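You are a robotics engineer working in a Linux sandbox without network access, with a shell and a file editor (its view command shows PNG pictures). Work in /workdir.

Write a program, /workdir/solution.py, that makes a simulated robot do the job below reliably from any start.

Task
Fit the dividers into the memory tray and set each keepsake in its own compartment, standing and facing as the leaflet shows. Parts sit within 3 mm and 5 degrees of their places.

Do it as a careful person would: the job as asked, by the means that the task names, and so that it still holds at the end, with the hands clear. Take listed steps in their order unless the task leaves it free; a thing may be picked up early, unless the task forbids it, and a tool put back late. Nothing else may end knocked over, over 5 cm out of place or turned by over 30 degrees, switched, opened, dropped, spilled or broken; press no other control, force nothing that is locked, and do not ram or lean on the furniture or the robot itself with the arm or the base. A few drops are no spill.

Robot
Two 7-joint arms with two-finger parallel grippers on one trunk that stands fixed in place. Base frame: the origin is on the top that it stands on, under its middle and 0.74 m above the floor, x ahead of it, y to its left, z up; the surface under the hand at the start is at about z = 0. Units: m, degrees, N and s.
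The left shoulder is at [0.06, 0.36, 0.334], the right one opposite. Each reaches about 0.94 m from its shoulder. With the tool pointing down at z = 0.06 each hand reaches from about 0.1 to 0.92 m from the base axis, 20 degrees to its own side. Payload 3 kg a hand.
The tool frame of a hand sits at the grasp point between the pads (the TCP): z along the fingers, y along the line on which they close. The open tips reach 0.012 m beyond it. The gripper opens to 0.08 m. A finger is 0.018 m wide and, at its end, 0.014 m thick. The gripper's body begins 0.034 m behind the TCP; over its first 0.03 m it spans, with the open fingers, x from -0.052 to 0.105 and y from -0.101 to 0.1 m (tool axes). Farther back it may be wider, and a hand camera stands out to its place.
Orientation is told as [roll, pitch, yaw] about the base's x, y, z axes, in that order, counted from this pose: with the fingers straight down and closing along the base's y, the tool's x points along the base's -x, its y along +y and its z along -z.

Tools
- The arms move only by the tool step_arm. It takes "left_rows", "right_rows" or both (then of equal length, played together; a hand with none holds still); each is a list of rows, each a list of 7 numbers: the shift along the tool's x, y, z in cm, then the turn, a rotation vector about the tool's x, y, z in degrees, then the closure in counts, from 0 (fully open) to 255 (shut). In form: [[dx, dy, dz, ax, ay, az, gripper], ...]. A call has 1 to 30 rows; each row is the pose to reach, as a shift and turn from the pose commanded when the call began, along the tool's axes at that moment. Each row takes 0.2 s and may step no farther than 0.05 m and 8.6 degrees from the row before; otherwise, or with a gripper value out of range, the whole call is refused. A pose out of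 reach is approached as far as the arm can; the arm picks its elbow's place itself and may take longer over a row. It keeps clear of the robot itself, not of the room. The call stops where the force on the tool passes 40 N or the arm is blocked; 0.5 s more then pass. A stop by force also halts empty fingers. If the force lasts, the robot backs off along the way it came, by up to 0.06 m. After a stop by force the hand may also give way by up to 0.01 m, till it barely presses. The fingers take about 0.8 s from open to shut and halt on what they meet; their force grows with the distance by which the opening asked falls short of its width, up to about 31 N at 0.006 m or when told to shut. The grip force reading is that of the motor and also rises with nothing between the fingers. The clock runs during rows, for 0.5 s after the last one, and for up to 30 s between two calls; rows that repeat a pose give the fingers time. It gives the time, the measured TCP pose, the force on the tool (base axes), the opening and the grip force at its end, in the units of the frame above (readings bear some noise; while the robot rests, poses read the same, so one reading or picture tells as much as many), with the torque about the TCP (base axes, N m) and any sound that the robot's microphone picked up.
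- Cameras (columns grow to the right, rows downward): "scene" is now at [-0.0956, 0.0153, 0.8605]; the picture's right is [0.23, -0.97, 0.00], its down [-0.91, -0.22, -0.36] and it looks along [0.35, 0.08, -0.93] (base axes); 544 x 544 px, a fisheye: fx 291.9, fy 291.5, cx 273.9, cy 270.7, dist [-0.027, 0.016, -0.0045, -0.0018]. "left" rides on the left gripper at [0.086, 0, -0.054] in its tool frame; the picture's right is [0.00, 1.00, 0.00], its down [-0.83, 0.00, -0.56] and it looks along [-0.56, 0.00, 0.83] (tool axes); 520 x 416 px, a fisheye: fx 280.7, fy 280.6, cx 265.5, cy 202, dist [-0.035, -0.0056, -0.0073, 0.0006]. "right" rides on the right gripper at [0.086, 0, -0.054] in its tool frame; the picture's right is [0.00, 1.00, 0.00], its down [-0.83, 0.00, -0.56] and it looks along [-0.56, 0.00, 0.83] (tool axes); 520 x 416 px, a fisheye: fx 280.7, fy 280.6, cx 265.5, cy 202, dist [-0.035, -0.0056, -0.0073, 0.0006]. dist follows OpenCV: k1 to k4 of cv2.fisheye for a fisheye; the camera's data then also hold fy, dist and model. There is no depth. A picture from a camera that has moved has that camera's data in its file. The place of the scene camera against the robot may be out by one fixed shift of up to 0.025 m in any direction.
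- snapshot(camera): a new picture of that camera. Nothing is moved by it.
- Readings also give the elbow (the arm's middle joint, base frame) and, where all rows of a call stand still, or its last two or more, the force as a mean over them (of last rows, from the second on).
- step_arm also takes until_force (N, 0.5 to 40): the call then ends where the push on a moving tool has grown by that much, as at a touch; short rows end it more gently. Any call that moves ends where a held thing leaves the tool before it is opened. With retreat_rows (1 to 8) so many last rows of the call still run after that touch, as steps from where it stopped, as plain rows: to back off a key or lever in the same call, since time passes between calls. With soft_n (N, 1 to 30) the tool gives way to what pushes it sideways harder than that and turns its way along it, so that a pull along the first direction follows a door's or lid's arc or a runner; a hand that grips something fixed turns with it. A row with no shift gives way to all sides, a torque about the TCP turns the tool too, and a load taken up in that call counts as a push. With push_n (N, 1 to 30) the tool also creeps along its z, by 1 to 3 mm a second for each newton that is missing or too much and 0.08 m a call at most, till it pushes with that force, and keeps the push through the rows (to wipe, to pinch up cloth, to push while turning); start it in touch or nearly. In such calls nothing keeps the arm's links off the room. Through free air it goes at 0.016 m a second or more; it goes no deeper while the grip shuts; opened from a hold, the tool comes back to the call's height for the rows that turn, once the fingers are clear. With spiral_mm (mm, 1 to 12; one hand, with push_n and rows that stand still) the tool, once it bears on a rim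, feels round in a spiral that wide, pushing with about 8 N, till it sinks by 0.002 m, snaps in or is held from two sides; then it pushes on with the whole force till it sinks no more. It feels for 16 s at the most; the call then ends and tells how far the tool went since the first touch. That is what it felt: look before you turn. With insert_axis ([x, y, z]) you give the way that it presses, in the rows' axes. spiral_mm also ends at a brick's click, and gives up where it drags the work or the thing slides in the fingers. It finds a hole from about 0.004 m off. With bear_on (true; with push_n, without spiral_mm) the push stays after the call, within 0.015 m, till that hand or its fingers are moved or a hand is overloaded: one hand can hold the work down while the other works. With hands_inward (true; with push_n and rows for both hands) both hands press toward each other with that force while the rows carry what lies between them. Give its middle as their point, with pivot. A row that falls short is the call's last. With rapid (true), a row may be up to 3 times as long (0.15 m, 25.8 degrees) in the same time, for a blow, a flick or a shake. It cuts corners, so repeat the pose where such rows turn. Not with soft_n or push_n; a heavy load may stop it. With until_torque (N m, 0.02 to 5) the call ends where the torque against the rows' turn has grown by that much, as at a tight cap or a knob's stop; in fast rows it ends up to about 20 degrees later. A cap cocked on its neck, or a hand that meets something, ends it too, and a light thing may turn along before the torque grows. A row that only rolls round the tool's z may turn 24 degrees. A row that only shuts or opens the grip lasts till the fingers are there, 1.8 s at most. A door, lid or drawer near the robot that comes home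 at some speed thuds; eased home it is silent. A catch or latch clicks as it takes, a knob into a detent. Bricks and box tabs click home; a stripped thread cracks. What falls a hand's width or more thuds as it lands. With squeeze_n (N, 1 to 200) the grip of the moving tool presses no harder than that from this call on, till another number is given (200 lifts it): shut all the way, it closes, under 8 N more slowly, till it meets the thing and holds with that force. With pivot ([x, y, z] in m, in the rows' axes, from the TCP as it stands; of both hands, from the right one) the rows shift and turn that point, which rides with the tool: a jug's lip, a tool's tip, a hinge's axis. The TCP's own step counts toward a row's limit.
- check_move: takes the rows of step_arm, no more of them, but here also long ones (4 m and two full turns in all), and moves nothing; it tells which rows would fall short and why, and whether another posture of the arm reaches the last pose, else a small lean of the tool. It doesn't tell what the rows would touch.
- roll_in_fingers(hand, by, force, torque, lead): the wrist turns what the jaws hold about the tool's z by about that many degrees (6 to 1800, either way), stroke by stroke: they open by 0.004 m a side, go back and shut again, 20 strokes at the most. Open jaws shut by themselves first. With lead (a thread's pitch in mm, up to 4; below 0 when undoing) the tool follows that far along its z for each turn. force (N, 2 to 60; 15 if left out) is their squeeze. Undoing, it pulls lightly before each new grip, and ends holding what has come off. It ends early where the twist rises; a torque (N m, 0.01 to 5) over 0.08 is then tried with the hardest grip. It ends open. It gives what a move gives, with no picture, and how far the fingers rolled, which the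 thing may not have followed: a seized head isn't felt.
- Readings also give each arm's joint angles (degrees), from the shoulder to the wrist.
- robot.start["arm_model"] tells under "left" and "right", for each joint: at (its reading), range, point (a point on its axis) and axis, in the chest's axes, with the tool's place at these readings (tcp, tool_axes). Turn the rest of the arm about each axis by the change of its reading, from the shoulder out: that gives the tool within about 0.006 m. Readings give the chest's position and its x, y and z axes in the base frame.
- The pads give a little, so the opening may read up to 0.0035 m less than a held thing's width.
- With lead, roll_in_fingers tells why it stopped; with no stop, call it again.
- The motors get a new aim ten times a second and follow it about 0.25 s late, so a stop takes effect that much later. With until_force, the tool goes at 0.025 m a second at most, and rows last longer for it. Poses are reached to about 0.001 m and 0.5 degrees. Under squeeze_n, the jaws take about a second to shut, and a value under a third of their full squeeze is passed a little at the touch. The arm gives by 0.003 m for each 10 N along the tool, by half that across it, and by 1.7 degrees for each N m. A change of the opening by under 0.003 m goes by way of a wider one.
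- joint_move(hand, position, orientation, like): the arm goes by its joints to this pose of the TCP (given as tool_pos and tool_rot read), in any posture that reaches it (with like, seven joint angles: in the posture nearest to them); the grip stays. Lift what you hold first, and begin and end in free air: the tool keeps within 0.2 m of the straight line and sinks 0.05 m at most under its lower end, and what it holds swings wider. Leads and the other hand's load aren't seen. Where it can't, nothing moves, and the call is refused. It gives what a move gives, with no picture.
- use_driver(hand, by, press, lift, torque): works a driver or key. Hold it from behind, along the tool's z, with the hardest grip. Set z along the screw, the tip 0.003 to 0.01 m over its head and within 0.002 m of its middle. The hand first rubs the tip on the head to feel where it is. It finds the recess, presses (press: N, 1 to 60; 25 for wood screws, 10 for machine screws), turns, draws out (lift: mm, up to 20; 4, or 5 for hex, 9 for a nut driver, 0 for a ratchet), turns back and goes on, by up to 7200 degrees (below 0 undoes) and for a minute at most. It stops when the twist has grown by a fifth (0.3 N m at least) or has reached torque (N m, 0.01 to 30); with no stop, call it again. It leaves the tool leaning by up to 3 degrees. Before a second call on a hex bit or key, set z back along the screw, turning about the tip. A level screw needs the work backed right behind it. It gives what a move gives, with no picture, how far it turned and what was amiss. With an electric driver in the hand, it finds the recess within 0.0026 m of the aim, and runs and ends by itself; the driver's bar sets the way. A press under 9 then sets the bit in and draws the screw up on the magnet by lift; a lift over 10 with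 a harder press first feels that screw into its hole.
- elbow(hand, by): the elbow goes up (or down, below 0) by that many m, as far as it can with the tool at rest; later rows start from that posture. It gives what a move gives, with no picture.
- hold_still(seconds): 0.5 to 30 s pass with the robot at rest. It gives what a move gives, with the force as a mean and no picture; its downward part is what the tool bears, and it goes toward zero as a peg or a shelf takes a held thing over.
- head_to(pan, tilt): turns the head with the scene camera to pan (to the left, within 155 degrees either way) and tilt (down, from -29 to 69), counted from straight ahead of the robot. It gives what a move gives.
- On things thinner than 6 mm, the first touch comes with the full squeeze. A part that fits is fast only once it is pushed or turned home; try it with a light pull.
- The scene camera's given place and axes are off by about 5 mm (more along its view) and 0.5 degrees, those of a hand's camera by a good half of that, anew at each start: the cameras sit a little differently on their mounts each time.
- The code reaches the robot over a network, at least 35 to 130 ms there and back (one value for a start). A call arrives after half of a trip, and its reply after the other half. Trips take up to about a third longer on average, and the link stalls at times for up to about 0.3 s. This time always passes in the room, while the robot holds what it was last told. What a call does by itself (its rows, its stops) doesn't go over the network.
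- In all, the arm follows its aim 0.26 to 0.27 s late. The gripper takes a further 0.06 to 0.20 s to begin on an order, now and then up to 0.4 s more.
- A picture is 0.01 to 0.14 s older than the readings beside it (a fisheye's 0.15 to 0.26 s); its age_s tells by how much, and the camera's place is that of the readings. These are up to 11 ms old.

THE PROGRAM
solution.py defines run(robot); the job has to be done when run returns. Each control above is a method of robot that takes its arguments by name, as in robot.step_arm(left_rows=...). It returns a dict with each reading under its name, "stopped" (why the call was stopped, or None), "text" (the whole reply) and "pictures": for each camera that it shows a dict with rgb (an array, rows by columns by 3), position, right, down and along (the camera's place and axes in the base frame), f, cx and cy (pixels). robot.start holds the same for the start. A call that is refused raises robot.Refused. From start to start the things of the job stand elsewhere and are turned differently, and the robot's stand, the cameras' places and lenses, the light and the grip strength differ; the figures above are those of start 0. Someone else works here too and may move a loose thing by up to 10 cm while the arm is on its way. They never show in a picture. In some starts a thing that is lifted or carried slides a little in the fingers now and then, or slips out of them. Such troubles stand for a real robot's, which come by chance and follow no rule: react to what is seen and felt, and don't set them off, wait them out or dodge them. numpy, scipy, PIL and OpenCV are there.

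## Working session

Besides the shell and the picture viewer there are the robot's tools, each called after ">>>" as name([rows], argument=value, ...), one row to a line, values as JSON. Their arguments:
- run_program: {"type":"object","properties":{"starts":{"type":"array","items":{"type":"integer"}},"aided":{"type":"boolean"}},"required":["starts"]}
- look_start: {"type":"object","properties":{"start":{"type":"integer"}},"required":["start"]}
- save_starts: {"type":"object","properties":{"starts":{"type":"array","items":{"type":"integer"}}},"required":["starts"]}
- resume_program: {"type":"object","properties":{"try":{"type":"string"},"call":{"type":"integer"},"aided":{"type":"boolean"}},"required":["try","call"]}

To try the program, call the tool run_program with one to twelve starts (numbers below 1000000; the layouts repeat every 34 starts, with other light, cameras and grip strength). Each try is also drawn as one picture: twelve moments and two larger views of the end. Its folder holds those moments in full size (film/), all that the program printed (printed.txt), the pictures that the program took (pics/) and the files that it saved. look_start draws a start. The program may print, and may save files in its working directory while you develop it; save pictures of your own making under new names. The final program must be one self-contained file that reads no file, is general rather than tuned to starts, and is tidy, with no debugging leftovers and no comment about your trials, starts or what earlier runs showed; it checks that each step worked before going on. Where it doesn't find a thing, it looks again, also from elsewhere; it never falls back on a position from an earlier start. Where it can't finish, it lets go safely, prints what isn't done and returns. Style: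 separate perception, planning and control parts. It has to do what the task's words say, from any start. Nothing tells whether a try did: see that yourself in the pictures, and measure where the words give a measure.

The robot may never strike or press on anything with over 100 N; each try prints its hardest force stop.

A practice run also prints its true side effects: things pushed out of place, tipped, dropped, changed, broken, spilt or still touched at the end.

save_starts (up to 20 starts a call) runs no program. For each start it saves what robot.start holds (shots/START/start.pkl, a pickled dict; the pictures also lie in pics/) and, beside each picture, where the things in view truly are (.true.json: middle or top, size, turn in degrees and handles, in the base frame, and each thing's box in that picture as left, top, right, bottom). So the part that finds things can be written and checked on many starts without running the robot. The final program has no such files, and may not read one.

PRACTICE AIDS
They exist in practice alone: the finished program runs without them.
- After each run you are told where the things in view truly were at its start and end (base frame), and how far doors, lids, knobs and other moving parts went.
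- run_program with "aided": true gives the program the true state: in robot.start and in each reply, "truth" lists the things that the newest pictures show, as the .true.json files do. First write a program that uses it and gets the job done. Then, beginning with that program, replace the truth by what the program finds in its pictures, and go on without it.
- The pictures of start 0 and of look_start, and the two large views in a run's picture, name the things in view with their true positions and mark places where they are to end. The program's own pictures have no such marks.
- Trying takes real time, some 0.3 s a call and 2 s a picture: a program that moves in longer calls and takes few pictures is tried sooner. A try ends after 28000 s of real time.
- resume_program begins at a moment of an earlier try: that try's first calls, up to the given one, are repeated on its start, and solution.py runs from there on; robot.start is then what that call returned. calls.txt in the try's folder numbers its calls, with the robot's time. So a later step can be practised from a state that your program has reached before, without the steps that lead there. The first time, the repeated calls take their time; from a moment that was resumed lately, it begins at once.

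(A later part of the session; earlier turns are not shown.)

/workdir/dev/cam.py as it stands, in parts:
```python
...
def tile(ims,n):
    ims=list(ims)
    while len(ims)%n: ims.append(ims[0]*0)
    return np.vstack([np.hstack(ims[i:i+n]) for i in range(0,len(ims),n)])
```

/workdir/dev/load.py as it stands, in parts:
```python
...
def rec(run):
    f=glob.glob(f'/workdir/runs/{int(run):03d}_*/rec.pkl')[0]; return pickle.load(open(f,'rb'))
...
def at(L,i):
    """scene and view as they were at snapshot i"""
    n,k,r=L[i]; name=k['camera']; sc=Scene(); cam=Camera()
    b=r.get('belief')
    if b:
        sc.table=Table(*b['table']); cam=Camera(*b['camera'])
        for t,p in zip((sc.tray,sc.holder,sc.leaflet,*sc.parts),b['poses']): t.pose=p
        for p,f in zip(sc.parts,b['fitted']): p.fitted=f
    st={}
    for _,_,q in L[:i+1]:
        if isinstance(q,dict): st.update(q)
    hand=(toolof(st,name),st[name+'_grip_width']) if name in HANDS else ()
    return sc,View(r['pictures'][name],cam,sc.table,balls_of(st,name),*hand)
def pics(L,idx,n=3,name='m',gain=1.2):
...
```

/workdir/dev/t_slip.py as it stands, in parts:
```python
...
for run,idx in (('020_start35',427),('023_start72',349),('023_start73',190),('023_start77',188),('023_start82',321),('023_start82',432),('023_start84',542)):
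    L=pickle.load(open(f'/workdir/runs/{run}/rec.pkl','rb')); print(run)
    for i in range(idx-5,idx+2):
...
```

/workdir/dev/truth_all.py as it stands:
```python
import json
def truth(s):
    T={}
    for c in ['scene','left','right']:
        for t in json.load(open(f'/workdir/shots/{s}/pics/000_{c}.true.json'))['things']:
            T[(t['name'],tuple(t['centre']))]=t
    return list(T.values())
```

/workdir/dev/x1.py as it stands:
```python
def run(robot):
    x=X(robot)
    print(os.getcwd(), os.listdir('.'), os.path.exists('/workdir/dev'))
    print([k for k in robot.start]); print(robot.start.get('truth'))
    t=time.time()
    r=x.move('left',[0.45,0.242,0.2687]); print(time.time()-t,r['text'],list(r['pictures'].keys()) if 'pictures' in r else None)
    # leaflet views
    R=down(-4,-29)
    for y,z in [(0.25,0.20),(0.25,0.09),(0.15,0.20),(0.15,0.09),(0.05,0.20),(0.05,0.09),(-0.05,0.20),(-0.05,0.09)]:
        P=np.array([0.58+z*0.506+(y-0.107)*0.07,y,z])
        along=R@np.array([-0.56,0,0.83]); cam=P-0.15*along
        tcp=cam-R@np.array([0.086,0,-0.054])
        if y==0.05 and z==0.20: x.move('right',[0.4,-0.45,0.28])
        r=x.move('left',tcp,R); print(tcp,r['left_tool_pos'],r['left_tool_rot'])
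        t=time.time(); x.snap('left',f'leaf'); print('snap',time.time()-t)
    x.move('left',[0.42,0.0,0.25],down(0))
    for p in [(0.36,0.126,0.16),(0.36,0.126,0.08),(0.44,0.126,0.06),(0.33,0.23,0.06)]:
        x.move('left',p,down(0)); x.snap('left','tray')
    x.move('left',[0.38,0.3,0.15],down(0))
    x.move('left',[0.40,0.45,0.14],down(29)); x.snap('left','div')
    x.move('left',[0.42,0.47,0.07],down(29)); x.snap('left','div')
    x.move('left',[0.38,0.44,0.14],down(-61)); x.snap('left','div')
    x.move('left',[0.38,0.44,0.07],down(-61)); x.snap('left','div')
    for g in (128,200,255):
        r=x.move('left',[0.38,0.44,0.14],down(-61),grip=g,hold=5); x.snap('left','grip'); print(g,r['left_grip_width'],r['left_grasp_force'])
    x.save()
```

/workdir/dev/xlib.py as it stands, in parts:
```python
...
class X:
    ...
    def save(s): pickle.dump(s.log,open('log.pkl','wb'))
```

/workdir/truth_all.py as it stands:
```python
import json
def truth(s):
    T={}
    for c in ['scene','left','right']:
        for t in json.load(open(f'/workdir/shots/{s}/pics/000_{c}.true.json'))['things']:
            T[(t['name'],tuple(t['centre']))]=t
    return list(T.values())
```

```bash
cd /workdir; cat /tmp/plan_all.txt | cut -c1-260 | grep -E "NONE|\?|None|Error" ; wc -l /tmp/plan_all.txt; for s in 102 103 104 105 106 107 108 109 110 111 112 113; do echo "== $s"; grep -E "DROP|TILT|locate|pass |[a-z]: |divider nudge" runs/027_start$s/notes.txt | grep -v -E "stop:|slipped out" | sed -E 's/ +/ /g; s/\[ ?([-0-9.]+) ([-0-9.]+) ([-0-9.]+) ?\]/(\1,\2,\3)/' | cut -c1-90 | tr '\n' ';' | cut -c1-1500; echo; done
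```

```text
8 l3 l3 r3 r3 r3 l4 r5 l2 r2w12 l5 l6 r3 l2 l11/-30<None,None> l4 5
34 /tmp/plan_all.txt
== 102
[80] TILT (9, 0);[218] TILT (9, 0);[281] DROP sunset photo 0.24;[297] locate sunset photo (65.7,-133.4,9.6) -162 tilt 0 c3.7 v1.00 e0.93 4;[325] compass right 5.7 True 36 (0.,0.,19.) 0 0 0;[331] see compass (328.3,-92.8,0.) 74.61 c4.4 v1.00 e0.87;[334] see compass (332.3,-96.9,0.) 110.94 c-4.5 v1.00 e0.02;[334] compass: it isn't where it was;[351] locate compass (247.8,-70.1,8.9) 169 tilt 0 c4.4 v1.00 e0.84 4;[351] compass right 6.7 True 36 (0.,0.,19.) 0 0 0;[357] see compass (247.5,-70.3,0.) -101.22 c4.4 v1.00 e0.87;[360] see compass (247.2,-70.1,0.) -101.25 c4.3 v1.00 e0.90;[368] DROP compass 0.2;[386] locate compass (255.5,-49.4,8.9) 161 tilt 0 c4.5 v1.00 e0.87 4;[386] compass right 5.9 True 36 (0.,0.,19.) 0 0 0;[392] see compass (254.9,-49.3,0.) 161.47 c4.4 v1.00 e0.86;[395] see compass (254.9,-49.4,0.) 161.48 c4.3 v1.00 e0.88;[416] error compass (0.3,0.1,0.) [0. 0. 0.1] 0.8 0.8;[422] heart: it lies otherwise than was thought;[464] DROP heart 0.38;[481] locate heart (365.2,-39.3,8.5) -133 tilt 0 c4.5 v1.00 e0.75 4;[525] DROP beach photo 0.19;[539] locate beach photo (491.,12.8,9.6) 25 tilt 0 c3.5 v1.00 e0.81 4;[569] Not done: star, lighthouse, boat, beach hut, sand bottle, pail;

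== 103
[67] TILT (0, 11);[206] TILT (5, 5);[269] DROP beach hut 0.62;[283] locate beach hut (480.2,108.2,17.4) -95 tilt 0 c4.7 v1.00 e0.90 4;[329] DROP pail 0.81;[346] locate pail (347.6,79.1,14.7) 124 tilt 180 c3.8 v1.00 e0.88 4;[361] pail: the fingers didn't get round it;[368] pail: it isn't where it was;[382] locate pail (307.5,64.,13.8) 24 tilt 179 c3.8 v0.99 e0.84 4;[418] locate pail (502.8,-81.3,14.9) 33 tilt 83 c4.1 v1.00 e0.91 4;[453] locate pail (501.6,-80.5,14.) 144 tilt 0 c4.0 v1.00 e0.76 4;[494] DROP boat 0.34;[514] locate boat (352.3,5.7,16.) -133 tilt 0 c4.2 v1.00 e0.83 4;[588] DROP lighthouse 0.78;[602] locate lighthouse (439.3,169.6,33.8) 170 tilt 0 c3.8 v0.97 e0.82 4;[639] Not done: beach photo, star, compass, heart, sand bottle, sunset photo;

== 104
[78] TILT (9, 0);[215] TILT (5, 5);[280] DROP beach hut 0.21;[295] locate beach hut (289.,21.8,17.4) -67 tilt 0 c4.5 v1.00 e0.86 4;[327] sunset photo: it lies otherwise than was thought;[342] DROP sunset photo 0.61;[362] locate sunset photo (274.7,-18.3,9.6) -49 tilt 0 c3.5 v1.00 e0.88 4;[406] DROP star 0.14;[421] locate star (194.5,-143.2,8.9) 123 tilt 0 c3.4 v1.00 e0.93 4;[476] DROP heart 0.4;[493] locate heart (370.3,-82.4,8.5) 177 tilt 0 c4.5 v1.00 e0.85 4;[538] Not done: beach photo, lighthouse, boat, compass, sand bottle, pail;

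== 105
[112] TILT (9, 0);[230] TILT (0, 11);[253] DROP heart 0.31;[268] locate heart (235.2,-105.4,8.5) 144 tilt 0 c4.1 v1.00 e0.85 4;[324] DROP boat 0.49;[341] locate boat (394.3,-148.6,11.1) 1 tilt 91 c4.5 v1.00 e0.75 4;[382] locate boat (183.8,116.5,16.) 45 tilt 0 c4.0 v1.00 e0.88 4;[480] DROP beach hut 0.81;[495] locate beach hut (330.,-132.1,15.4) -167 tilt 90 c4.5 v1.00 e0.90 4;[536] locate beach hut (181.9,116.8,17.4) 134 tilt 0 c4.5 v1.00 e0.85 4;[583] DROP lighthouse 0.31;[598] locate lighthouse (241.9,-34.5,12.3) -67 tilt 95 c4.0 v0.97 e0.84 4;[624] locate lighthouse (242.4,-36.6,12.3) -66 tilt 95 c4.1 v1.00 e0.87 4;[660] locate lighthouse (189.2,40.,29.8) 86 tilt 0 c3.7 v1.00 e0.73 4;[666] lighthouse: it isn't where it was;[680] locate lighthouse (189.9,39.7,23.8) 128 tilt 0 c3.6 v1.00 e0.79 4;[710] Not done: beach photo, star, compass, sand bottle, sunset photo, pail;

== 106
[84] long divider: it doesn't come to rest on the rim;[92] long divider: it doesn't come to rest on the rim;[181] TILT (9, 0);[212] travel: the left arm didn't get where it was sent;[231] TILT (9, 0);[340] DROP star 0.68;[355] locate star (246.2,66.9,8.9) -146 tilt 0 c3.7 v1.00 e0.89 4;[382] compass left 8.4 True 36 (-2.,-1.,19.) 15 15 0;[388] see compass (87.8,-214.,0.) 24.31 c3.7 v1.00 e0.77;[391] see compass (88.,-213.7,0.) 24.19 c3.7 v1.00 e0.86;[399] DROP compass 0.34;[414] locate compass (185.,-95.1,8.9) 123 tilt 0 c4.4 v1.00 e0.87 4;[414] compass left 6.0 True 36 (0.,0.,19.) 0 0 0;[417] see compass (184.8,-95.1,0.) -147.8 c4.0 v1.00 e0.86;[420] see compass (184.8,-95.,0.) -57.97 c3.7 v1.00 e0.82;[442] error compass (-0.,-0.8,0.) [0. 0. 0.2] 0.93 0.93;[456] DROP pail 0.49;[473] locate pail (260.2,0.3,14.) 66 tilt 0 c4.1 v1.00 e0.76 4;[519] DROP beach photo 0.85;[533] locate beach photo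 (417.7,36.5,9.6) -133 tilt 0 c3.2 v1.00 e0.86 4;[565] Not done: lighthouse, boat, heart, beach hut, sand bottle, sunset photo;

== 107
[118] TILT (0, 11);[163] TILT (9, 0);[272] DROP boat 0.71;[287] locate boat (424.8,179.8,26.) -64 tilt 0 c2.0 v0.98 e0.86 4;[354] DROP beach hut 0.59;[369] locate beach hut (401.6,170.9,24.4) 89 tilt 91 c3.0 v0.92 e0.91 4;[408] locate beach hut (256.4,-128.5,14.8) -180 tilt 91 c4.5 v1.00 e0.94 4;[451] locate beach hut (261.5,-159.7,7.5) -45 tilt 178 c4.7 v1.00 e0.81 4;[454] beach hut: it isn't where it was;[468] locate beach hut (262.8,-161.,11.4) -45 tilt 102 c4.4 v1.00 e0.81 4;[505] locate beach hut (265.5,-161.6,15.6) 166 tilt 88 c4.7 v1.00 e0.91 4;[543] locate beach hut (262.2,-161.3,19.1) 0 tilt 7 c4.4 v1.00 e0.95 4;[613] DROP pail 0.44;[628] locate pail (346.9,-0.7,14.) 56 tilt 0 c3.8 v1.00 e0.79 4;[670] DROP lighthouse 0.53;[685] locate lighthouse (334.7,54.4,23.8) -33 tilt 0 c3.5 v1.00 e0.86 4;[717] Not done: beach photo, star, compass, heart, sand bottle, sunset photo;

== 108
[151] long divider: it doesn't find its slots;[166] TILT (5, 5);[298] TILT (5, 5);[366] DROP star 0.68;[380] locate star (416.3,98.8,8.9) -111 tilt 0 c4.3 v1.00 e0.92 4;[408] compass right 4.5 True 36 (0.,0.,19.) 0 0 0;[411] see compass (481.,-60.4,0.) 20.71 c4.4 v1.00 e0.93;[414] see compass (480.7,-60.5,0.) 109.98 c3.9 v1.00 e0.82;[422] DROP compass 0.9;[437] locate compass (330.9,168.4,34.2) 173 tilt 1 c1.6 v1.00 e0.87 4;[437] compass right 4.5 False 36 (-0.,-0.,22.) 2 1 1;[440] see compass (331.,168.,25.3) 172.83 c1.5 v1.00 e0.82;[443] see compass (330.9,168.,25.3) 172.35 c0.6 v1.00 e0.84;[460] compass right 4.6 True 36 (0.,0.,19.) 1 0 0;[463] see compass (420.,0.3,-0.5) 90.9 c4.3 v1.00 e0.93;[466] see compass (419.7,0.8,-0.5) 90.62 c4.2 v1.00 e0.79;[485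] error compass (0.4,0.8,0.) [0. 0. 0.4] 0.9 0.9;[501] DROP lighthouse 0.82;[516] locate lighthouse (183.4,-97.7,1.3) 1 tilt 178 c1.1 v0.24 e0.58 4;[526] locate lighthouse (382.9,-235.2,3.3) 93 tilt 84 c-1.1 v0.30 e0.28 4;[541] locate lighthouse (467.,139.6,12.4) 77 tilt 95 c4.2 v0.80 e0.93 4;[577] locate lighthouse (422.4,0.3,23.8) -154 tilt 0 c4.0 v1.00 e0.86 4;[580] lighthouse: it isn't where it was;[592] locate lighthouse (480.6,-10.3,23.8) -110 tilt 0 c4.1 v1.00 e0.88 4;[632] DROP beach photo 0.52;[647] locate beach photo (409.9,15.5,9.6) 100 tilt 0 c3.4 v1.00 e0.91 4;[679] Not done: boat, heart, beach hut, sand bottle, sunset photo, pail;

== 109
[133] long divider: it doesn't find its slots;[139] long divider: it doesn't come to rest on the rim;[223] TILT (5, 5);[285] short divider: it doesn't come to rest on the rim;[292] short divider: it doesn't come to rest on the rim;[428] locate short divider (344.1,541.3,18.) 112 tilt 0 c2.3 v0.92 e0.76 4;[499] short divider: it doesn't find its slots;[571] short divider: it doesn't find its slots;[614] TILT (0, 11);[648] locate pail (243.2,-190.3,14.1) -112 tilt 83 c3.7 v1.00 e0.75 4;[685] locate pail (301.8,-121.3,14.) 40 tilt 0 c3.6 v1.00 e0.76 4;[702] DROP pail 0.27;[720] locate pail (315.6,-33.7,15.4) -54 tilt 82 c3.9 v1.00 e0.94 4;[762] locate pail (300.2,-120.8,14.) 141 tilt 0 c4.1 v1.00 e0.73 4;[817] DROP star 0.8;[832] locate star (329.1,74.,8.9) 111 tilt 0 c3.8 v0.93 e0.91 4;[861] star: it isn't where it was;[862] star: no hand can get at it;[879] DROP lighthouse 0.73;[899] locate lighthouse (277.5,-13.6,23.8) -146 tilt 0 c3.9 v1.00 e0.81 4;[932] sunset photo: it lies otherwise than was thought;[947] DROP sunset photo 0.88;[962] locate sunset photo (291.1,195.5,18.5) -168 tilt 180 c4.0 v0.94 e0.93 4;[962] sunset photo: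 no hand can get at it;[965] Not done: beach photo, star, boat, compass, heart, beach hut, sand bottle, sunset ph;

== 110
[73] TILT (5, 5);[189] TILT (5, 5);[254] DROP beach hut 0.68;[268] locate beach hut (461.7,-123.1,14.5) 77 tilt 91 c4.5 v1.00 e0.89 4;[307] locate beach hut (182.2,36.1,17.4) -134 tilt 0 c4.6 v1.00 e0.95 4;[352] DROP lighthouse 0.14;[367] locate lighthouse (280.3,-137.4,23.8) 67 tilt 0 c3.7 v1.00 e0.90 4;[401] sunset photo: the arm can't reach there;[402] travel: there is no clear way for the left arm;[402] travel: there is no clear way for the left arm;[402] travel: there is no clear way for the left arm;[402] sunset photo: there is no clear way for the left arm;[402] travel: there is no clear way for the left arm;[402] travel: there is no clear way for the left arm;[402] travel: there is no clear way for the left arm;[402] sunset photo: there is no clear way for the left arm;[404] travel: there is no clear way for the right arm;[404] travel: there is no clear way for the right arm;[404] travel: there is no clear way for the right arm;[404] sunset photo: there is no clear way for the right arm;[409] sunset photo: the arm can't reach there;[412] travel: there is no clear way for the right arm;[412] travel: there is no clear way for the right arm;[412] travel: there is no clear way for the right arm;[412] sunset photo: there is no clear way for the right arm;[412] travel: there is no clear way for the left arm;[412] travel: there is no clear way for the left arm;[412] travel: there is no clear way for the left arm;[412] sunset photo: there is no clear way for the left arm;[412

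== 111
[120] TILT (5, 5);[259] TILT (5, 5);[279] DROP heart 0.77;[299] locate heart (241.4,11.2,42.5) -105 tilt 0 c4.2 v1.00 e0.77 4;[353] DROP star 0.9;[373] locate star (294.9,-8.5,8.9) -155 tilt 0 c4.3 v1.00 e0.71 4;[413] DROP beach hut 0.12;[430] locate beach hut (385.6,-86.5,17.4) -138 tilt 0 c4.7 v1.00 e0.84 4;[492] compass right 4.7 True 36 (0.,0.,19.) 0 0 0;[495] see compass (467.8,-95.5,0.) 122.38 c4.3 v1.00 e0.86;[498] see compass (467.7,-94.9,0.) 122.65 c4.2 v1.00 e0.90;[506] DROP compass 0.57;[526] locate compass (338.,-11.9,11.1) 10 tilt 175 c3.6 v1.00 e0.95 4;[526] compass left 26.2 False 36 (4.,4.,-1.) 35 56 84;[532] see compass (340.5,-13.7,20.) 6.48 c3.6 v1.00 e0.60;[535] see compass (345.1,-15.5,20.) -2.92 c1.7 v1.00 e0.45;[535] compass: it isn't where it was;[551] locate compass (338.2,-11.9,11.6) 54 tilt 173 c3.6 v1.00 e0.91 4;[551] compass left 25.8 False 36 (-1.,6.,-0.) 35 56 83;[557] see compass (340.7,-14.9,20.5) 62.05 c3.5 v1.00 e0.61;[560] see compass (345.1,-15.7,20.5) 56.21 c1.7 v1.00 e0.39;[560] compass: it isn't where it was;[577] locate compass (337.8,-11.8,10.8) 151 tilt 176 c3.6 v1.00 e0.92 4;[577] compass left 26.3 False 36 (-6.,-2.,-1.) 35 56 85;[583] see compass (340.2,-14.2,19.7) 153.46 c3.5 v1.00 e0.69;[586] see compass (343.9,-15.8,19.7) 147.6 c1.7 v1.00 e0.52;[616] locate compass (422.1,-36.9,17.8) 118 tilt 93 c3.6 v1.00 e0.86 4;[616] compass left 8.7 False 35 (7.,1.,13.) 29 56 8;[620] see compass (415.7,-43.3,18.2) 117.29 c3.6 v1.00 e0.80;[62

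== 112
[54] see compass (223.1,-439.6,0.) 10.01 c4.5 v1.00 e0.84;[89] TILT (0, 11);[170] TILT (0, 11);[267] DROP lighthouse 0.52;[281] locate lighthouse (465.8,-76.4,23.8) 157 tilt 0 c4.1 v0.97 e0.90 4;[379] DROP star 0.19;[394] locate star (384.6,70.4,8.9) -129 tilt 0 c3.6 v1.00 e0.83 4;[453] DROP boat 0.87;[472] locate boat (334.8,-116.2,26.) 42 tilt 0 c2.4 v1.00 e0.86 4;[551] DROP sand bottle 0.24;[565] locate sand bottle (469.,-113.1,21.1) -71 tilt 0 c4.5 v0.98 e0.85 4;[597] Not done: beach photo, compass, heart, beach hut, sunset photo, pail;

== 113
[51] see compass (421.6,-27.8,0.) 35.08 c4.3 v1.00 e0.71;[90] TILT (0, 11);[274] TILT (9, 0);[298] DROP sand bottle 0.21;[314] locate sand bottle (79.2,148.2,21.1) 77 tilt 0 c4.1 v1.00 e0.74 4;[358] DROP lighthouse 0.72;[373] locate lighthouse (439.7,203.2,23.7) -122 tilt 0 c3.7 v0.85 e0.78 4;[398] locate lighthouse (443.2,202.5,23.8) -105 tilt 0 c3.8 v0.90 e0.79 4;[498] DROP beach hut 0.41;[513] locate beach hut (256.5,-160.2,17.4) 3 tilt 0 c4.3 v1.00 e0.93 4;[551] sunset photo: it isn't where it was;[562] locate sunset photo (83.7,-0.6,9.6) -172 tilt 0 c3.8 v0.95 e0.84 3;[569] sunset photo: it isn't where it was;[581] locate sunset photo (83.7,-0.3,9.6) -172 tilt 0 c3.8 v0.96 e0.85 3;[588] sunset photo: it isn't where it was;[599] locate sunset photo (83.7,-0.5,9.6) -173 tilt 0 c3.9 v0.95 e0.86 3;[606] sunset photo: it isn't where it was;[617] locate sunset photo (83.6,-0.5,9.6) -172 tilt 0 c3.8 v0.97 e0.86 3;[624] sunset photo: it isn't where it was;[635] locate sunset photo (83.7,-0.5,9.6) -173 tilt 0 c3.8 v0.97 e0.84 3;[642] sunset photo: it isn't where it was;[659] locate sunset photo (83.6,-0.6,9.6) -173 tilt 0 c3.8 v0.95 e0.85 3;[666] sunset photo: it isn't where it was;[678] locate sunset photo (83.6,-0.5,9.6)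 -173 tilt 0 c3.8 v0.96 e0.85 3;[685] sunset photo: it isn't where it was;[696] locate sunset photo (83.7,-0.4,9.6) -173 tilt 0 c3.8 v0.96 e0.86 3;[703] sunset photo: it isn't where it was;[715] locate sunset photo (83.8,-0.5,9.6) -172 tilt 0 c3.8 v0.96 e0.85 3;
```

```bash
cd /workdir && cat > dev/n.sh <<'EOF'
#!/bin/bash
# n.sh RUN FROM TO
awk -F'[][]' -v a=$2 -v b=$3 '$2>=a && $2<=b' /workdir/runs/$1/notes.txt | grep -v "stop: stopped in row" | sed -E 's/ +/ /g; s/\[ /[/g; s/ \]/]/g' | cut -c1-130
EOF
chmod +x dev/n.sh; dev/n.sh 027_start106 40 150; echo; dev/n.sh 027_start108 85 166
```

```text
[40] see long divider [364.1 569.8 6.] 110.24 c2.9 v0.98 e0.92
[40] long divider left 6.5 True 4 [0. 0. 23.] 0 0 0
[44] see long divider [363.8 569.3 6.] 110.19 c3.0 v0.91 e1.00
[47] see long divider [363.7 569.5 6.] -69.82 c3.0 v0.88 e0.99
[51] gripped 0.0037 0.004 [0.4 -0.4 -0.3]
[57] tray [372.4 210.5] 171.91 0.95
[61] level [-0.1 7.9 34. -0.1 7. 34.] [-0.9 -0.2 0.1] [-0.01 0.05 0.02]
[64] over [2.5 -0.8 26. 2.2 -1.8 38.7] [-0.2 0.7 -0.3] [0.02 0.01 -0.01]
[65] end0 0 [3. -1. 20.2 2.6 -1.9 32.9] [2.6 0.7 0.8] [0. 0. -0.01]
[66] over [0.4 -1.1 19.4 0.3 -2. 27.7] [4.6 0.9 4.1] [0.02 -0.1 0.]
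[67] end1 0 [-0.6 -0.2 21.8 -0.6 -1.6 24.] [8.2 -0.1 12.] [-0.01 -0.09 -0.01]
[69] home [-1.5 -0.7 20.4 -1.5 -2. 22.2] [-0.1 0.3 -1.1] [-0.01 -0. -0.06]
[72] home [-0. -0.5 9.9 -0. -0.5 9.1] [0.6 -0.9 1.3] [0. -0.01 0.03]
[75] home [-0.9 0.2 9.6 -0.9 0.2 9.6] [0.8 0.2 1.3] [-0.01 0.11 -0.01]
[78] home [0.4 0.6 8.7 0.4 0.6 10.1] [0.4 -0.4 1.1] [0.03 -0.05 0.01]
[81] tray [374.8 210.1] 172.2 0.94
[84] long divider: it doesn't come to rest on the rim
[89] tray [375.5 210.2] 172.24 0.95
[92] long divider: it doesn't come to rest on the rim
[109] see long divider [537.6 -160.3 0.] -179.82 c4.6 v1.00 e0.96
[109] long divider right 1.7 True 4 [0. 0. 23.] 0 0 0
[115] see long divider [536.4 -159.7 0.] 179.98 c4.8 v0.88 e0.97
[118] see long divider [537. -159.6 0.] -0.06 c4.8 v0.84 e0.96
[121] gripped 0.0042 0.004 [-0.5 -0.4 -0.2]
[127] tray [375.1 210.3] 172.02 0.97
[131] level [-1.1 7.1 26.2 -1.1 8.3 26.2] [0.2 -1.2 0.5] [-0.01 0.06 0.]
[134] over [2.3 0.1 27.2 2. -0. 39.5] [-0.2 -0.4 -0.1] [-0.01 0.01 0.03]
[135] end0 0 [3.3 -0.3 21.2 3. -0.4 33.5] [-0. -0.7 0.1] [0.02 0. -0.04]
[136] over [-0.2 0.1 19.8 -0.4 0. 27.7] [0.6 0.7 -0.5] [0.04 0.08 -0.01]
[137] end1 0 [-0.4 0.5 19.9 -0.4 -0.9 22.1] [0.6 0.7 0.5] [0.04 -0.08 0.09]
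[139] home [0.7 0.3 0.1 0.7 -0.6 -0.3] [-1. 3. 1.2] [0.03 0.01 0.06]
[145] tray [374.9 210.7] 172.06 0.87
[145] error long divider [0.8 -0. 0.] [0. 0. -0.] 0.92 0.93

[86] see long divider [300.8 549.4 6.] 106.02 c2.9 v1.00 e0.98
[89] see long divider [301.3 549.1 6.] -73.91 c2.7 v1.00 e0.97
[92] gripped 0.0032 0.004 [0.5 0.3 -0.2]
[99] tray [275.3 199.4] -106.21 0.83
[103] level [0.1 7.7 23.6 0.1 7. 23.6] [1.7 -0. 1.] [-0.04 0.09 0.02]
[106] over [2.4 1. 27.2 2.1 0.2 39.] [-0.2 -0.1 0.2] [0.03 -0.02 -0.01]
[107] end0 0 [2.5 1.4 22.1 2.3 0.7 32.7] [1.6 -0.2 0.7] [-0.03 0.22 0.04]
[108] end0 2 [2.6 0.9 20.5 2.3 0.3 31.4] [1.5 0.7 1.4] [-0.02 0.18 0.]
[109] end0 3.5 [2.1 1.1 18.6 1.8 0.5 30.4] [-1. 0.8 1.5] [-0. 0.15 -0.05]
[112] tray [275.2 199.3] -106.19 0.84
[116] level [-0.2 8.6 24.2 -0.2 7.9 24.2] [0.1 1.1 -0.7] [0.01 -0.05 0.02]
[119] over [3.4 0.4 27.3 3.2 1.5 39.1] [-0.6 -0.1 -0.1] [-0.01 -0.01 0.01]
[120] end0 0 [3.6 0.5 20.4 3.3 1.6 32.7] [-0.5 0.6 -0.6] [-0.01 0.02 0.01]
[121] over [-2.5 0.6 20.4 -2.6 1.4 27.5] [-1. 0.4 0.1] [0.02 0.12 0.03]
[122] end1 0 [-2.5 0.9 20. -2.5 1.7 23.9] [-3. -1. 12.7] [-0.01 -0.17 -0.01]
[123] end1 2 [-1.9 2.8 22.4 -1.9 1.8 23.7] [0.6 -1.4 15.2] [-0.04 0.04 0.06]
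[125] home [-3.1 2.6 22.8 -3.1 1.6 23.7] [-1. -0.7 1.3] [-0.01 -0.08 0.]
[128] home [0.7 -1.3 23.6 0.7 0.2 23.6] [2. -0. 0.] [0.04 0.03 -0.02]
[131] home [1.1 0.3 22.7 1.1 -0.4 23.1] [3.4 -0.3 -0.6] [-0.03 -0.24 -0.01]
[134] home [-1.3 -0.9 22.7 -1.3 -0.5 22.7] [-0.5 -0.5 0.7] [0.02 -0.06 -0.03]
[137] tray [276.3 203.4] -106.52 0.85
[141] level [0.1 7.1 25.7 0.1 7.4 23.5] [-0.5 0.2 1.4] [-0.03 0.22 0.01]
[144] over [4.6 0.4 26.6 4.3 0.7 38.9] [0. 0. -0.1] [0.01 0. -0.01]
[145] end0 0 [5. -0.2 20.3 4.7 0.1 32.6] [-0.2 -0.2 -0.1] [0.02 -0.06 0.02]
[146] over [-2.2 0.4 19.4 -2.4 0. 28.6] [3.4 -0.1 0.] [0.01 0.08 -0.05]
[147] end1 0 [-2.3 0.6 19.5 -2.3 0.5 23.9] [1.3 -0.8 7.7] [-0. -0.24 0.02]
[148] end1 2 [-2.4 0.6 20.9 -2.4 0.5 23.5] [-1.3 0.8 10.9] [0.05 -0.28 0.04]
[149] end1 3.5 [-2.9 -0. 20.5 -2.9 -0.4 21.4] [-3.7 -1.4 11.1] [-0.05 -0.23 -0.04]
[151] long divider: it doesn't find its slots
[154] tray [277.3 208.9] -107.05 0.85
[158] level [0.2 6.9 23.9 0.1 6.5 23.] [-0.4 -0.3 1.] [0.01 0.03 -0.01]
[160] over [1.6 0.2 26.9 1.4 0.2 38.7] [0. 0. -0.3] [-0.01 -0. -0.05]
[161] end0 0 [1.3 0.3 20.7 1.1 0.5 32.5] [0.1 -0.3 -0.2] [0.02 0.01 0.04]
[162] over [-1.7 0.2 18.2 -1.9 0.7 27.9] [0.4 -0.1 -0.1] [0.02 -0.03 0.02]
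[163] end1 0 [-1.7 -0.2 17.6 -1.7 0.3 20.6] [0.1 -0.8 1.1] [0.02 -0. 0.]
[165] home [-0.9 -0.1 -0.4 -0.9 0.6 0.] [0.4 0.2 0.4] [0.01 0.06 0.02]
[166] TILT (5, 5)
```

```bash
cd /workdir && dev/n.sh 027_start109 40 435
```

```text
[40] see long divider [399.6 518.3 6.] 112.15 c3.2 v0.94 e0.79
[40] long divider left 6.3 True 4 [0. 0. 23.] 0 0 0
[43] see long divider [401.3 515.8 6.] 112.05 c3.0 v0.93 e0.99
[46] see long divider [400.4 518. 6.] -68.07 c3.0 v0.89 e0.98
[50] gripped 0.0038 0.004 [0.4 -0.1 1.]
[56] tray [305.1 180.3] -177.2 0.94
[60] level [-0.3 6.5 23.7 -0.3 7.4 23.3] [-0.3 0.2 -0.5] [0.03 -0.05 0.04]
[63] over [2.4 -0.3 26.8 2.1 0.6 39.1] [0.4 0.1 0.] [0.01 -0. 0.]
[64] end0 0 [2.7 -0.1 20. 2.4 0.8 32.3] [-0.5 -1. -0.2] [0.01 -0. -0.01]
[65] over [0.5 -0.7 17.6 0.3 -0.2 27.8] [5.1 0.4 0.7] [-0.02 0.1 0.02]
[66] end1 0 [-0.5 -0.1 18.8 -0.6 0.4 22.4] [4.5 -0.6 4.3] [-0.05 -0.19 0.01]
[67] end1 2 [-0.7 -0.6 18.7 -0.7 0.3 19.1] [0.1 0.8 -1.1] [0.01 0.01 0.02]
[69] home [-0. 0.1 11.4 -0.1 1. 12.2] [-0.1 1.4 1.] [0.03 -0.1 0.03]
[72] home [-0.4 -0.4 11.6 -0.4 0.5 12.] [0.6 1.1 0.9] [-0.01 -0.04 0.08]
[75] home [-0.6 -0.4 12.7 -0.6 -0.4 10.9] [0.2 1.7 0.8] [-0.03 0.02 0.17]
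[79] home [-0.5 1. 10.9 -0.5 0.5 12.3] [0.2 0.2 1.3] [-0.02 -0.12 0.04]
[82] tray [307.6 180.4] -176.84 0.94
[86] level [0.3 7.3 23.7 0.3 7.1 21.9] [0.3 0.7 1.1] [0.03 0.04 0.01]
[89] over [3.3 -0. 26.4 3. -0.7 39.2] [-0. -0.4 -0.5] [0.01 -0. 0.01]
[90] end0 0 [3.1 0.6 19.6 2.8 -0.1 32.4] [0.8 -0.4 1.1] [0.02 0.01 0.]
[91] over [-2.1 1.2 17.9 -2.3 -0.8 27.5] [2.7 -0.1 0.8] [-0.02 -0.01 0.06]
[92] end1 0 [-3. 1.7 17.4 -3.1 -0.3 21.4] [-0.9 -1.4 1.5] [0.04 -0.17 -0.04]
[93] end1 2 [-3.1 1.5 17.7 -3.1 -1. 19.1] [0.1 0.2 0.2] [-0.02 -0.03 0.01]
[95] home [-1.9 0.9 11.7 -1.9 -1.1 13.9] [-0.3 0.3 -0.5] [-0.01 0.01 0.05]
[98] home [-0.1 0. 12.8 -0.1 0.6 12.4] [0.6 0.7 1.] [0.01 -0.02 0.09]
[101] home [-0.1 0.2 13.2 -0.1 0.4 12.8] [0.4 0.2 1.2] [0.02 -0.04 0.03]
[104] home [0.4 -0.5 13.2 0.4 0.1 11.8] [-0.6 2.1 0.7] [0.02 -0.05 0.17]
[107] tray [312.3 180.2] -176.41 0.94
[111] level [0.6 7.3 23.7 0.6 6.9 23.7] [-0.3 -0.4 0.5] [-0.01 -0.02 0.01]
[114] over [4.8 0.1 26.3 4.6 -0.3 37.3] [0.8 -1. -0.7] [-0.01 -0.04 0.01]
[115] end0 0 [3.6 -0.6 20.3 3.3 -1. 31.3] [-1.1 0.5 0.4] [-0.01 0. -0.01]
[116] over [-3.2 -0.3 18.3 -3.2 -1.2 24.9] [3.7 0.6 2.1] [-0.02 -0.08 0.06]
[117] end1 0 [-3.5 0.2 18.2 -3.5 -0.6 19.6] [-0.2 0. 1.5] [-0. -0.16 0.]
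[118] end1 2 [-3.7 0. 17.2 -3.7 -1.3 17.2] [-0.3 -0.4 0.7] [-0. -0.19 0.]
[119] end1 3.5 [-4. 0.2 18.2 -4. -2. 16.4] [-0.3 -0.2 -0.3] [-0.01 -0.03 -0.02]
[121] home [-3.1 -0.3 13.8 -3.1 -1.2 11.6] [0.2 0.2 0.6] [-0.01 -0.05 -0.01]
[124] home [0.2 1. 12.7 0.2 1. 12.3] [0. 0.7 1.1] [-0.02 -0.13 0.1]
[127] home [-0.5 0.1 12.8 -0.5 0.2 12.4] [-0.7 0.3 -0.1] [-0.02 0.03 0.01]
[131] home [-2.6 -0.2 12.3 -2.6 0.3 12.3] [-0.2 1.1 0.5] [0.04 -0.08 0.07]
[133] long divider: it doesn't find its slots
[136] tray [317.3 179.7] -176.05 0.94
[139] long divider: it doesn't come to rest on the rim
[151] see long divider [299.9 -120.4 0.] 179.31 c4.1 v1.00 e0.95
[151] long divider right 3.6 True 4 [0. 0. 23.] 0 0 0
[157] see long divider [298.7 -119.9 0.] 179.56 c4.6 v0.94 e0.98
[160] see long divider [299.8 -119.9 0.] 179.56 c4.6 v0.89 e0.96
[164] gripped 0.0037 0.004 [0.3 -1.4 0.]
[169] tray [318.7 179.9] -175.62 0.93
[173] level [0. 6.4 23.1 0. 6.9 23.1] [-0.1 -0.1 -0.2] [-0. -0.05 -0.01]
[176] over [2. -0.1 27.1 1.7 0.5 39.4] [-0.8 0.2 -0.2] [0. 0. -0.02]
[177] end0 0 [2.3 0.1 21. 2. -0.3 32.9] [0.2 -0.8 -1.3] [-0.01 0.02 0.12]
[178] over [-0.2 -0.3 19.9 -0.3 -0.2 27.4] [3.3 -0.2 0.] [0.02 0.05 0.03]
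[179] end1 0 [-1.1 0.5 19.6 -1.1 0.2 22.2] [2.8 -0.2 0.5] [0. 0.03 0.08]
[181] home [-0.6 -0.2 -0.2 -0.6 -0.1 0.6] [-0.9 0.8 1.7] [0.01 -0.07 0.05]
[187] tray [319.6 179.9] -175.58 0.91
[187] error long divider [0.4 -0.1 0.] [0. 0. 0.] 0.96 0.94
[193] see long divider [438.1 534.4 6.] 111.99 c3.1 v0.94 e0.82
[193] long divider left 7.5 True 4 [-40. 0. 23.] 0 0 0
[196] see long divider [437.7 535.4 6.] 111.86 c3.0 v0.99 e0.98
[199] see long divider [438.2 535.4 6.] -68.19 c2.7 v0.85 e0.98
[202] gripped 0.0032 0.004 [-0.2 0.1 -0.3]
[208] tray [319.9 180.2] -175.92 0.93
[212] level [-0.2 7.7 23.8 -0.2 6.9 23.3] [-0.5 -0.1 0.] [-0. -0.01 -0.01]
[215] over [2.2 -0.3 27.9 1.9 -1.1 39.7] [-0.1 0.9 0.2] [0.01 -0. -0.01]
[216] end0 0 [2.2 -0.9 21.9 2. -1.2 33.7] [1.2 -1. 0.2] [-0.03 0. 0.11]
[217] over [-0.3 -0.1 18.9 -0.5 -2.2 28.6] [4.1 -1.9 0.5] [-0.05 0.04 0.09]
[218] end1 0 [-1.4 0.2 19.2 -1.4 -1.5 22.7] [-1.5 -0.3 1.3] [0.03 -0.2 0.03]
[219] end1 2 [-1.4 -0. 19.6 -1.4 -1.2 20.5] [-1.5 2.7 0.6] [0.02 -0.13 0.18]
[220] end1 3.5 [-1.3 -0. 19.6 -1.3 -1.7 19.1] [-0.2 1.1 0.3] [0.05 -0. 0.16]
[222] home [-0.6 0.2 0.7 -0.6 -1. 0.7] [0.2 0.5 0.7] [-0.03 0.13 0.06]
[223] TILT (5, 5)
[232] tray [320.3 180.1] -175.9 0.89
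[232] error long divider [0.5 0.3 0.] [0. 0. -0.1] 0.91 0.9
[238] see short divider [283.8 468.8 6.] 112.01 c2.5 v0.91 e0.71
[238] short divider right 7.0 True 4 [-64. 0. 23.] 15 15 0
[245] see short divider [283.5 470.9 6.] 112.19 c2.4 v1.00 e0.99
[248] see short divider [282.5 473.1 6.] 112.22 c2.5 v1.00 e0.99
[252] gripped 0.0031 0.004 [0.3 0.6 -0.2]
[258] tray [320.7 180.4] -176.05 0.81
[262] level [-0.9 6.5 23.3 -0.9 7.3 23.3] [-2.6 -0.4 1.6] [0.03 0.03 0.02]
[265] over [2.1 -0.9 26.6 1.7 -0.5 38.9] [-0.1 0.9 -0.2] [-0.01 -0.01 0.02]
[266] end0 0 [1.7 -0.5 20.6 1.3 -0.1 32.9] [-0. -0.4 -0.8] [-0.01 -0.02 0.05]
[267] over [0. -0.6 18.9 -0.1 0.1 26.5] [3.2 -0. 1.2] [-0.01 0.13 -0.01]
[268] end1 0 [-1.8 -0.2 18.6 -1.8 0.6 20.9] [0.6 -0.3 -0.6] [0.01 -0. 0.01]
[270] home [-0.7 -0.3 8.8 -0.7 0.9 8.8] [-0.8 0.1 0.1] [-0.02 0.03 0.03]
[273] home [0.3 0.3 5.7 0.3 0.1 6.7] [0.6 3.2 -0.1] [0.06 -0.02 0.06]
[276] home [-1.2 -0.3 6.1 -1.2 -0.5 5.4] [0.5 -0.7 0.] [-0.01 0. -0.01]
[279] home [0.3 0. 5.3 0.3 0.1 4.6] [0.7 -0.7 0.4] [-0.01 0. -0.02]
[282] tray [320.8 180.2] -176.04 0.8
[285] short divider: it doesn't come to rest on the rim
[289] tray [320.6 179.6] -176.15 0.83
[292] short divider: it doesn't come to rest on the rim
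[308] see short divider [293. -119.3 0.] 179.76 c4.4 v1.00 e0.98
[308] short divider left 3.2 True 4 [-8. 0. 23.] 0 0 0
[314] see short divider [293.2 -119.5 0.] 179.3 c4.7 v1.00 e1.00
[317] see short divider [293.3 -119.9 0.] 179.18 c4.6 v1.00 e0.98
[320] gripped 0.0034 0.004 [0.1 -0.2 0.]
[325] tray [320.4 180.3] -176.49 0.82
[329] level [0.5 7. 26.7 0.5 6.6 27.3] [0.7 -0.1 0.6] [-0.02 -0.04 -0.01]
[332] over [3.1 0.9 27.6 2.6 0.2 40.2] [-0.2 -0.3 0.2] [0. 0.03 -0.01]
[333] end0 0 [2.8 -0. 21. 2.4 -0.7 33.3] [-0.3 -1.1 0.] [-0.07 0.05 0.11]
[334] over [-0.3 0.8 19.1 -0.5 -0.5 28.4] [2.7 -2.2 -0.4] [-0.05 -0.02 0.19]
[335] end1 0 [-0.5 0.5 19.5 -0.6 -0.2 23.5] [-0.4 -0.3 1.4] [0. -0.14 0.08]
[336] end1 2 [-0.9 0.9 19.6 -0.9 -0.5 20.9] [-0.2 0.6 0.4] [0.03 -0. 0.21]
[338] home [0.2 1.1 0.2 0.2 -0.2 0.6] [0.5 0.6 -0.5] [-0.01 0.12 0.2]
[347] tray [320.4 180.7] -176.18 0.89
[347] error short divider [-0. 0.2 0.] [0. 0. -0.2] 0.57 0.87
[353] see short divider [321.7 485.3 6.] 111.89 c2.7 v0.92 e0.75
[353] short divider right 9.3 True 4 [-66. 0. 23.] 30 30 0
[360] see short divider [321.4 487.8 6.] 112.2 c2.6 v0.98 e0.98
[363] see short divider [321.6 487.8 6.] 112.23 c2.7 v0.85 e0.99
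[367] gripped 0.0036 0.004 [1.2 0.4 0.2]
[373] tray [320.7 178.6] -176.4 0.79
[377] level [-0.1 6.6 29.5 -0.1 7.2 29.1] [-0.7 -1.7 0.9] [-0.01 0.06 -0.01]
[380] over [1.7 -0.5 26.7 1.3 0. 38.9] [0.3 0.5 -0.4] [0.01 -0.01 -0.01]
[381] end0 0 [2.1 -0.4 20.8 1.7 -0. 33.] [-0.3 0.1 -1.] [0. 0. -0.04]
[382] over [-0.8 -0.1 18.5 -1. 0. 27.8] [1.9 -0.3 -0.4] [-0. -0.02 0.01]
[383] end1 0 [-1.1 0. 18.4 -1.1 0.5 21.1] [-0.2 0.1 -0.2] [0.01 -0.02 0.02]
[385] home [-0.5 -0.4 -0.1 -0.5 0.6 0.2] [-0.3 -0.1 0.3] [-0. -0.02 0.03]
[391] tray [320.6 180.2] -176.24 0.87
[391] error short divider [-0. 0.2 0.] [0. 0. 0.] 0.95 0.93
[397] see short divider [360.2 501.8 6.] 111.88 c2.7 v0.92 e0.74
[397] short divider left 9.5 True 4 [-66. 0. 23.] 30 30 0
[401] see short divider [360.2 500.9 6.] 111.63 c2.7 v1.00 e0.99
[404] see short divider [360.8 500.3 6.] -68.42 c2.2 v1.00 e0.90
[408] gripped 0.0034 0.004 [-0.2 0.7 0.5]
[411] short divider: it slipped out of the fingers
[414] track holder [360.2 502.6] 111.8 [0.0043 0.6471]
[418] suspects [(333, 569, 2.0)]
[428] locate short divider [344.1 541.3 18.] 112 tilt 0 c2.3 v0.92 e0.76 4
[428] short divider left 8.5 True 4 [-66. 0. 23.] 30 30 0
[431] see short divider [345.1 538.7 6.] 111.82 c2.7 v1.00 e0.99
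[434] see short divider [343.8 541.8 6.] -68.34 c2.3 v0.99 e0.90
```

```bash
cd /workdir/dev && export OMP_NUM_THREADS=1 OPENBLAS_NUM_THREADS=1 && cat > v1.py <<'EOF'
from load import *
ims=[]
for run,idx in (('027_start109',(56,82,107,136,258,282)),('027_start106',(57,81,89))):
    L=pickle.load(open(f'/workdir/runs/{run}/rec.pkl','rb'))
    for i in idx:
        im=np.clip(list(L[i][2]['pictures'].values())[0]['rgb']*1.2,0,255).astype(np.uint8).copy(); cv2.putText(im,run[-3:]+' '+str(i),(5,15),0,0.5,(255,255,0)); ims.append(im)
    if '109' in run:
        for i in range(58,80):
            n,k,r=L[i]; print(i,n,r.get('left_force'),r.get('left_moment'),r.get('left_grip_width'),r.get('left_grasp_force'),(r.get('stopped') or '')[:20])
    del L
save('m',tile(ims,3))
EOF
python v1.py
```

```text
58 step_arm [0.0, 0.3, 0.9] [0.01, 0.02, -0.01] 0.0038 25.0 
59 step_arm [-0.9, 0.9, 3.0] [0.02, -0.07, 0.01] 0.0038 25.2 stopped in row 22 (l
60 hold_still [0.3, -0.2, -0.5] [-0.03, 0.05, 0.04] 0.0038 24.9 
61 step_arm [-0.1, -0.3, 0.2] [0.01, 0.0, 0.01] 0.0038 24.8 
62 step_arm [0.2, 0.0, -0.4] [0.02, 0.01, 0.01] 0.0038 24.4 
63 step_arm [-0.4, -0.1, 0.0] [-0.01, 0.0, 0.0] 0.0038 25.6 
64 step_arm [0.5, 1.0, -0.2] [-0.01, 0.0, -0.01] 0.0038 24.7 
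65 step_arm [-5.1, -0.6, 0.7] [0.02, -0.1, 0.02] 0.0038 25.4 
66 step_arm [-4.5, 0.4, 4.3] [0.04, 0.19, 0.01] 0.0038 24.4 
67 step_arm [-0.1, -0.8, -1.1] [-0.01, -0.01, 0.02] 0.0038 24.7 
68 step_arm [0.9, -0.2, 0.4] [-0.04, 0.11, 0.01] 0.0038 24.6 stopped in row 10 (l
69 hold_still [0.2, -1.4, 1.0] [-0.03, 0.1, 0.03] 0.0038 24.7 
70 step_arm [-1.9, -2.4, 6.3] [-0.03, 0.01, 0.07] 0.0038 24.6 
71 step_arm [-0.9, -0.5, 0.8] [-0.04, 0.01, 0.07] 0.0038 25.4 stopped in row 3 (le
72 hold_still [-0.5, -1.1, 0.9] [0.01, 0.04, 0.08] 0.0038 24.7 
73 step_arm [1.9, 0.8, 6.3] [0.03, 0.03, 0.07] 0.0038 25.0 
74 step_arm [1.0, -1.6, 1.2] [-0.03, 0.08, 0.09] 0.0038 25.4 stopped in row 3 (le
75 hold_still [-0.1, -1.7, 0.8] [0.03, -0.02, 0.17] 0.0038 24.6 
76 step_arm [-0.7, -0.2, 5.2] [-0.02, 0.02, 0.07] 0.0038 24.8 stopped in row 11 (l
77 hold_still [-1.4, 0.8, 8.2] [-0.01, 0.01, 0.04] 0.0038 25.1 
78 step_arm [-0.2, -1.1, 1.9] [-0.03, 0.14, 0.03] 0.0038 24.8 stopped in row 4 (le
79 hold_still [-0.2, -0.2, 1.3] [0.01, 0.12, 0.04] 0.0038 25.0 
```

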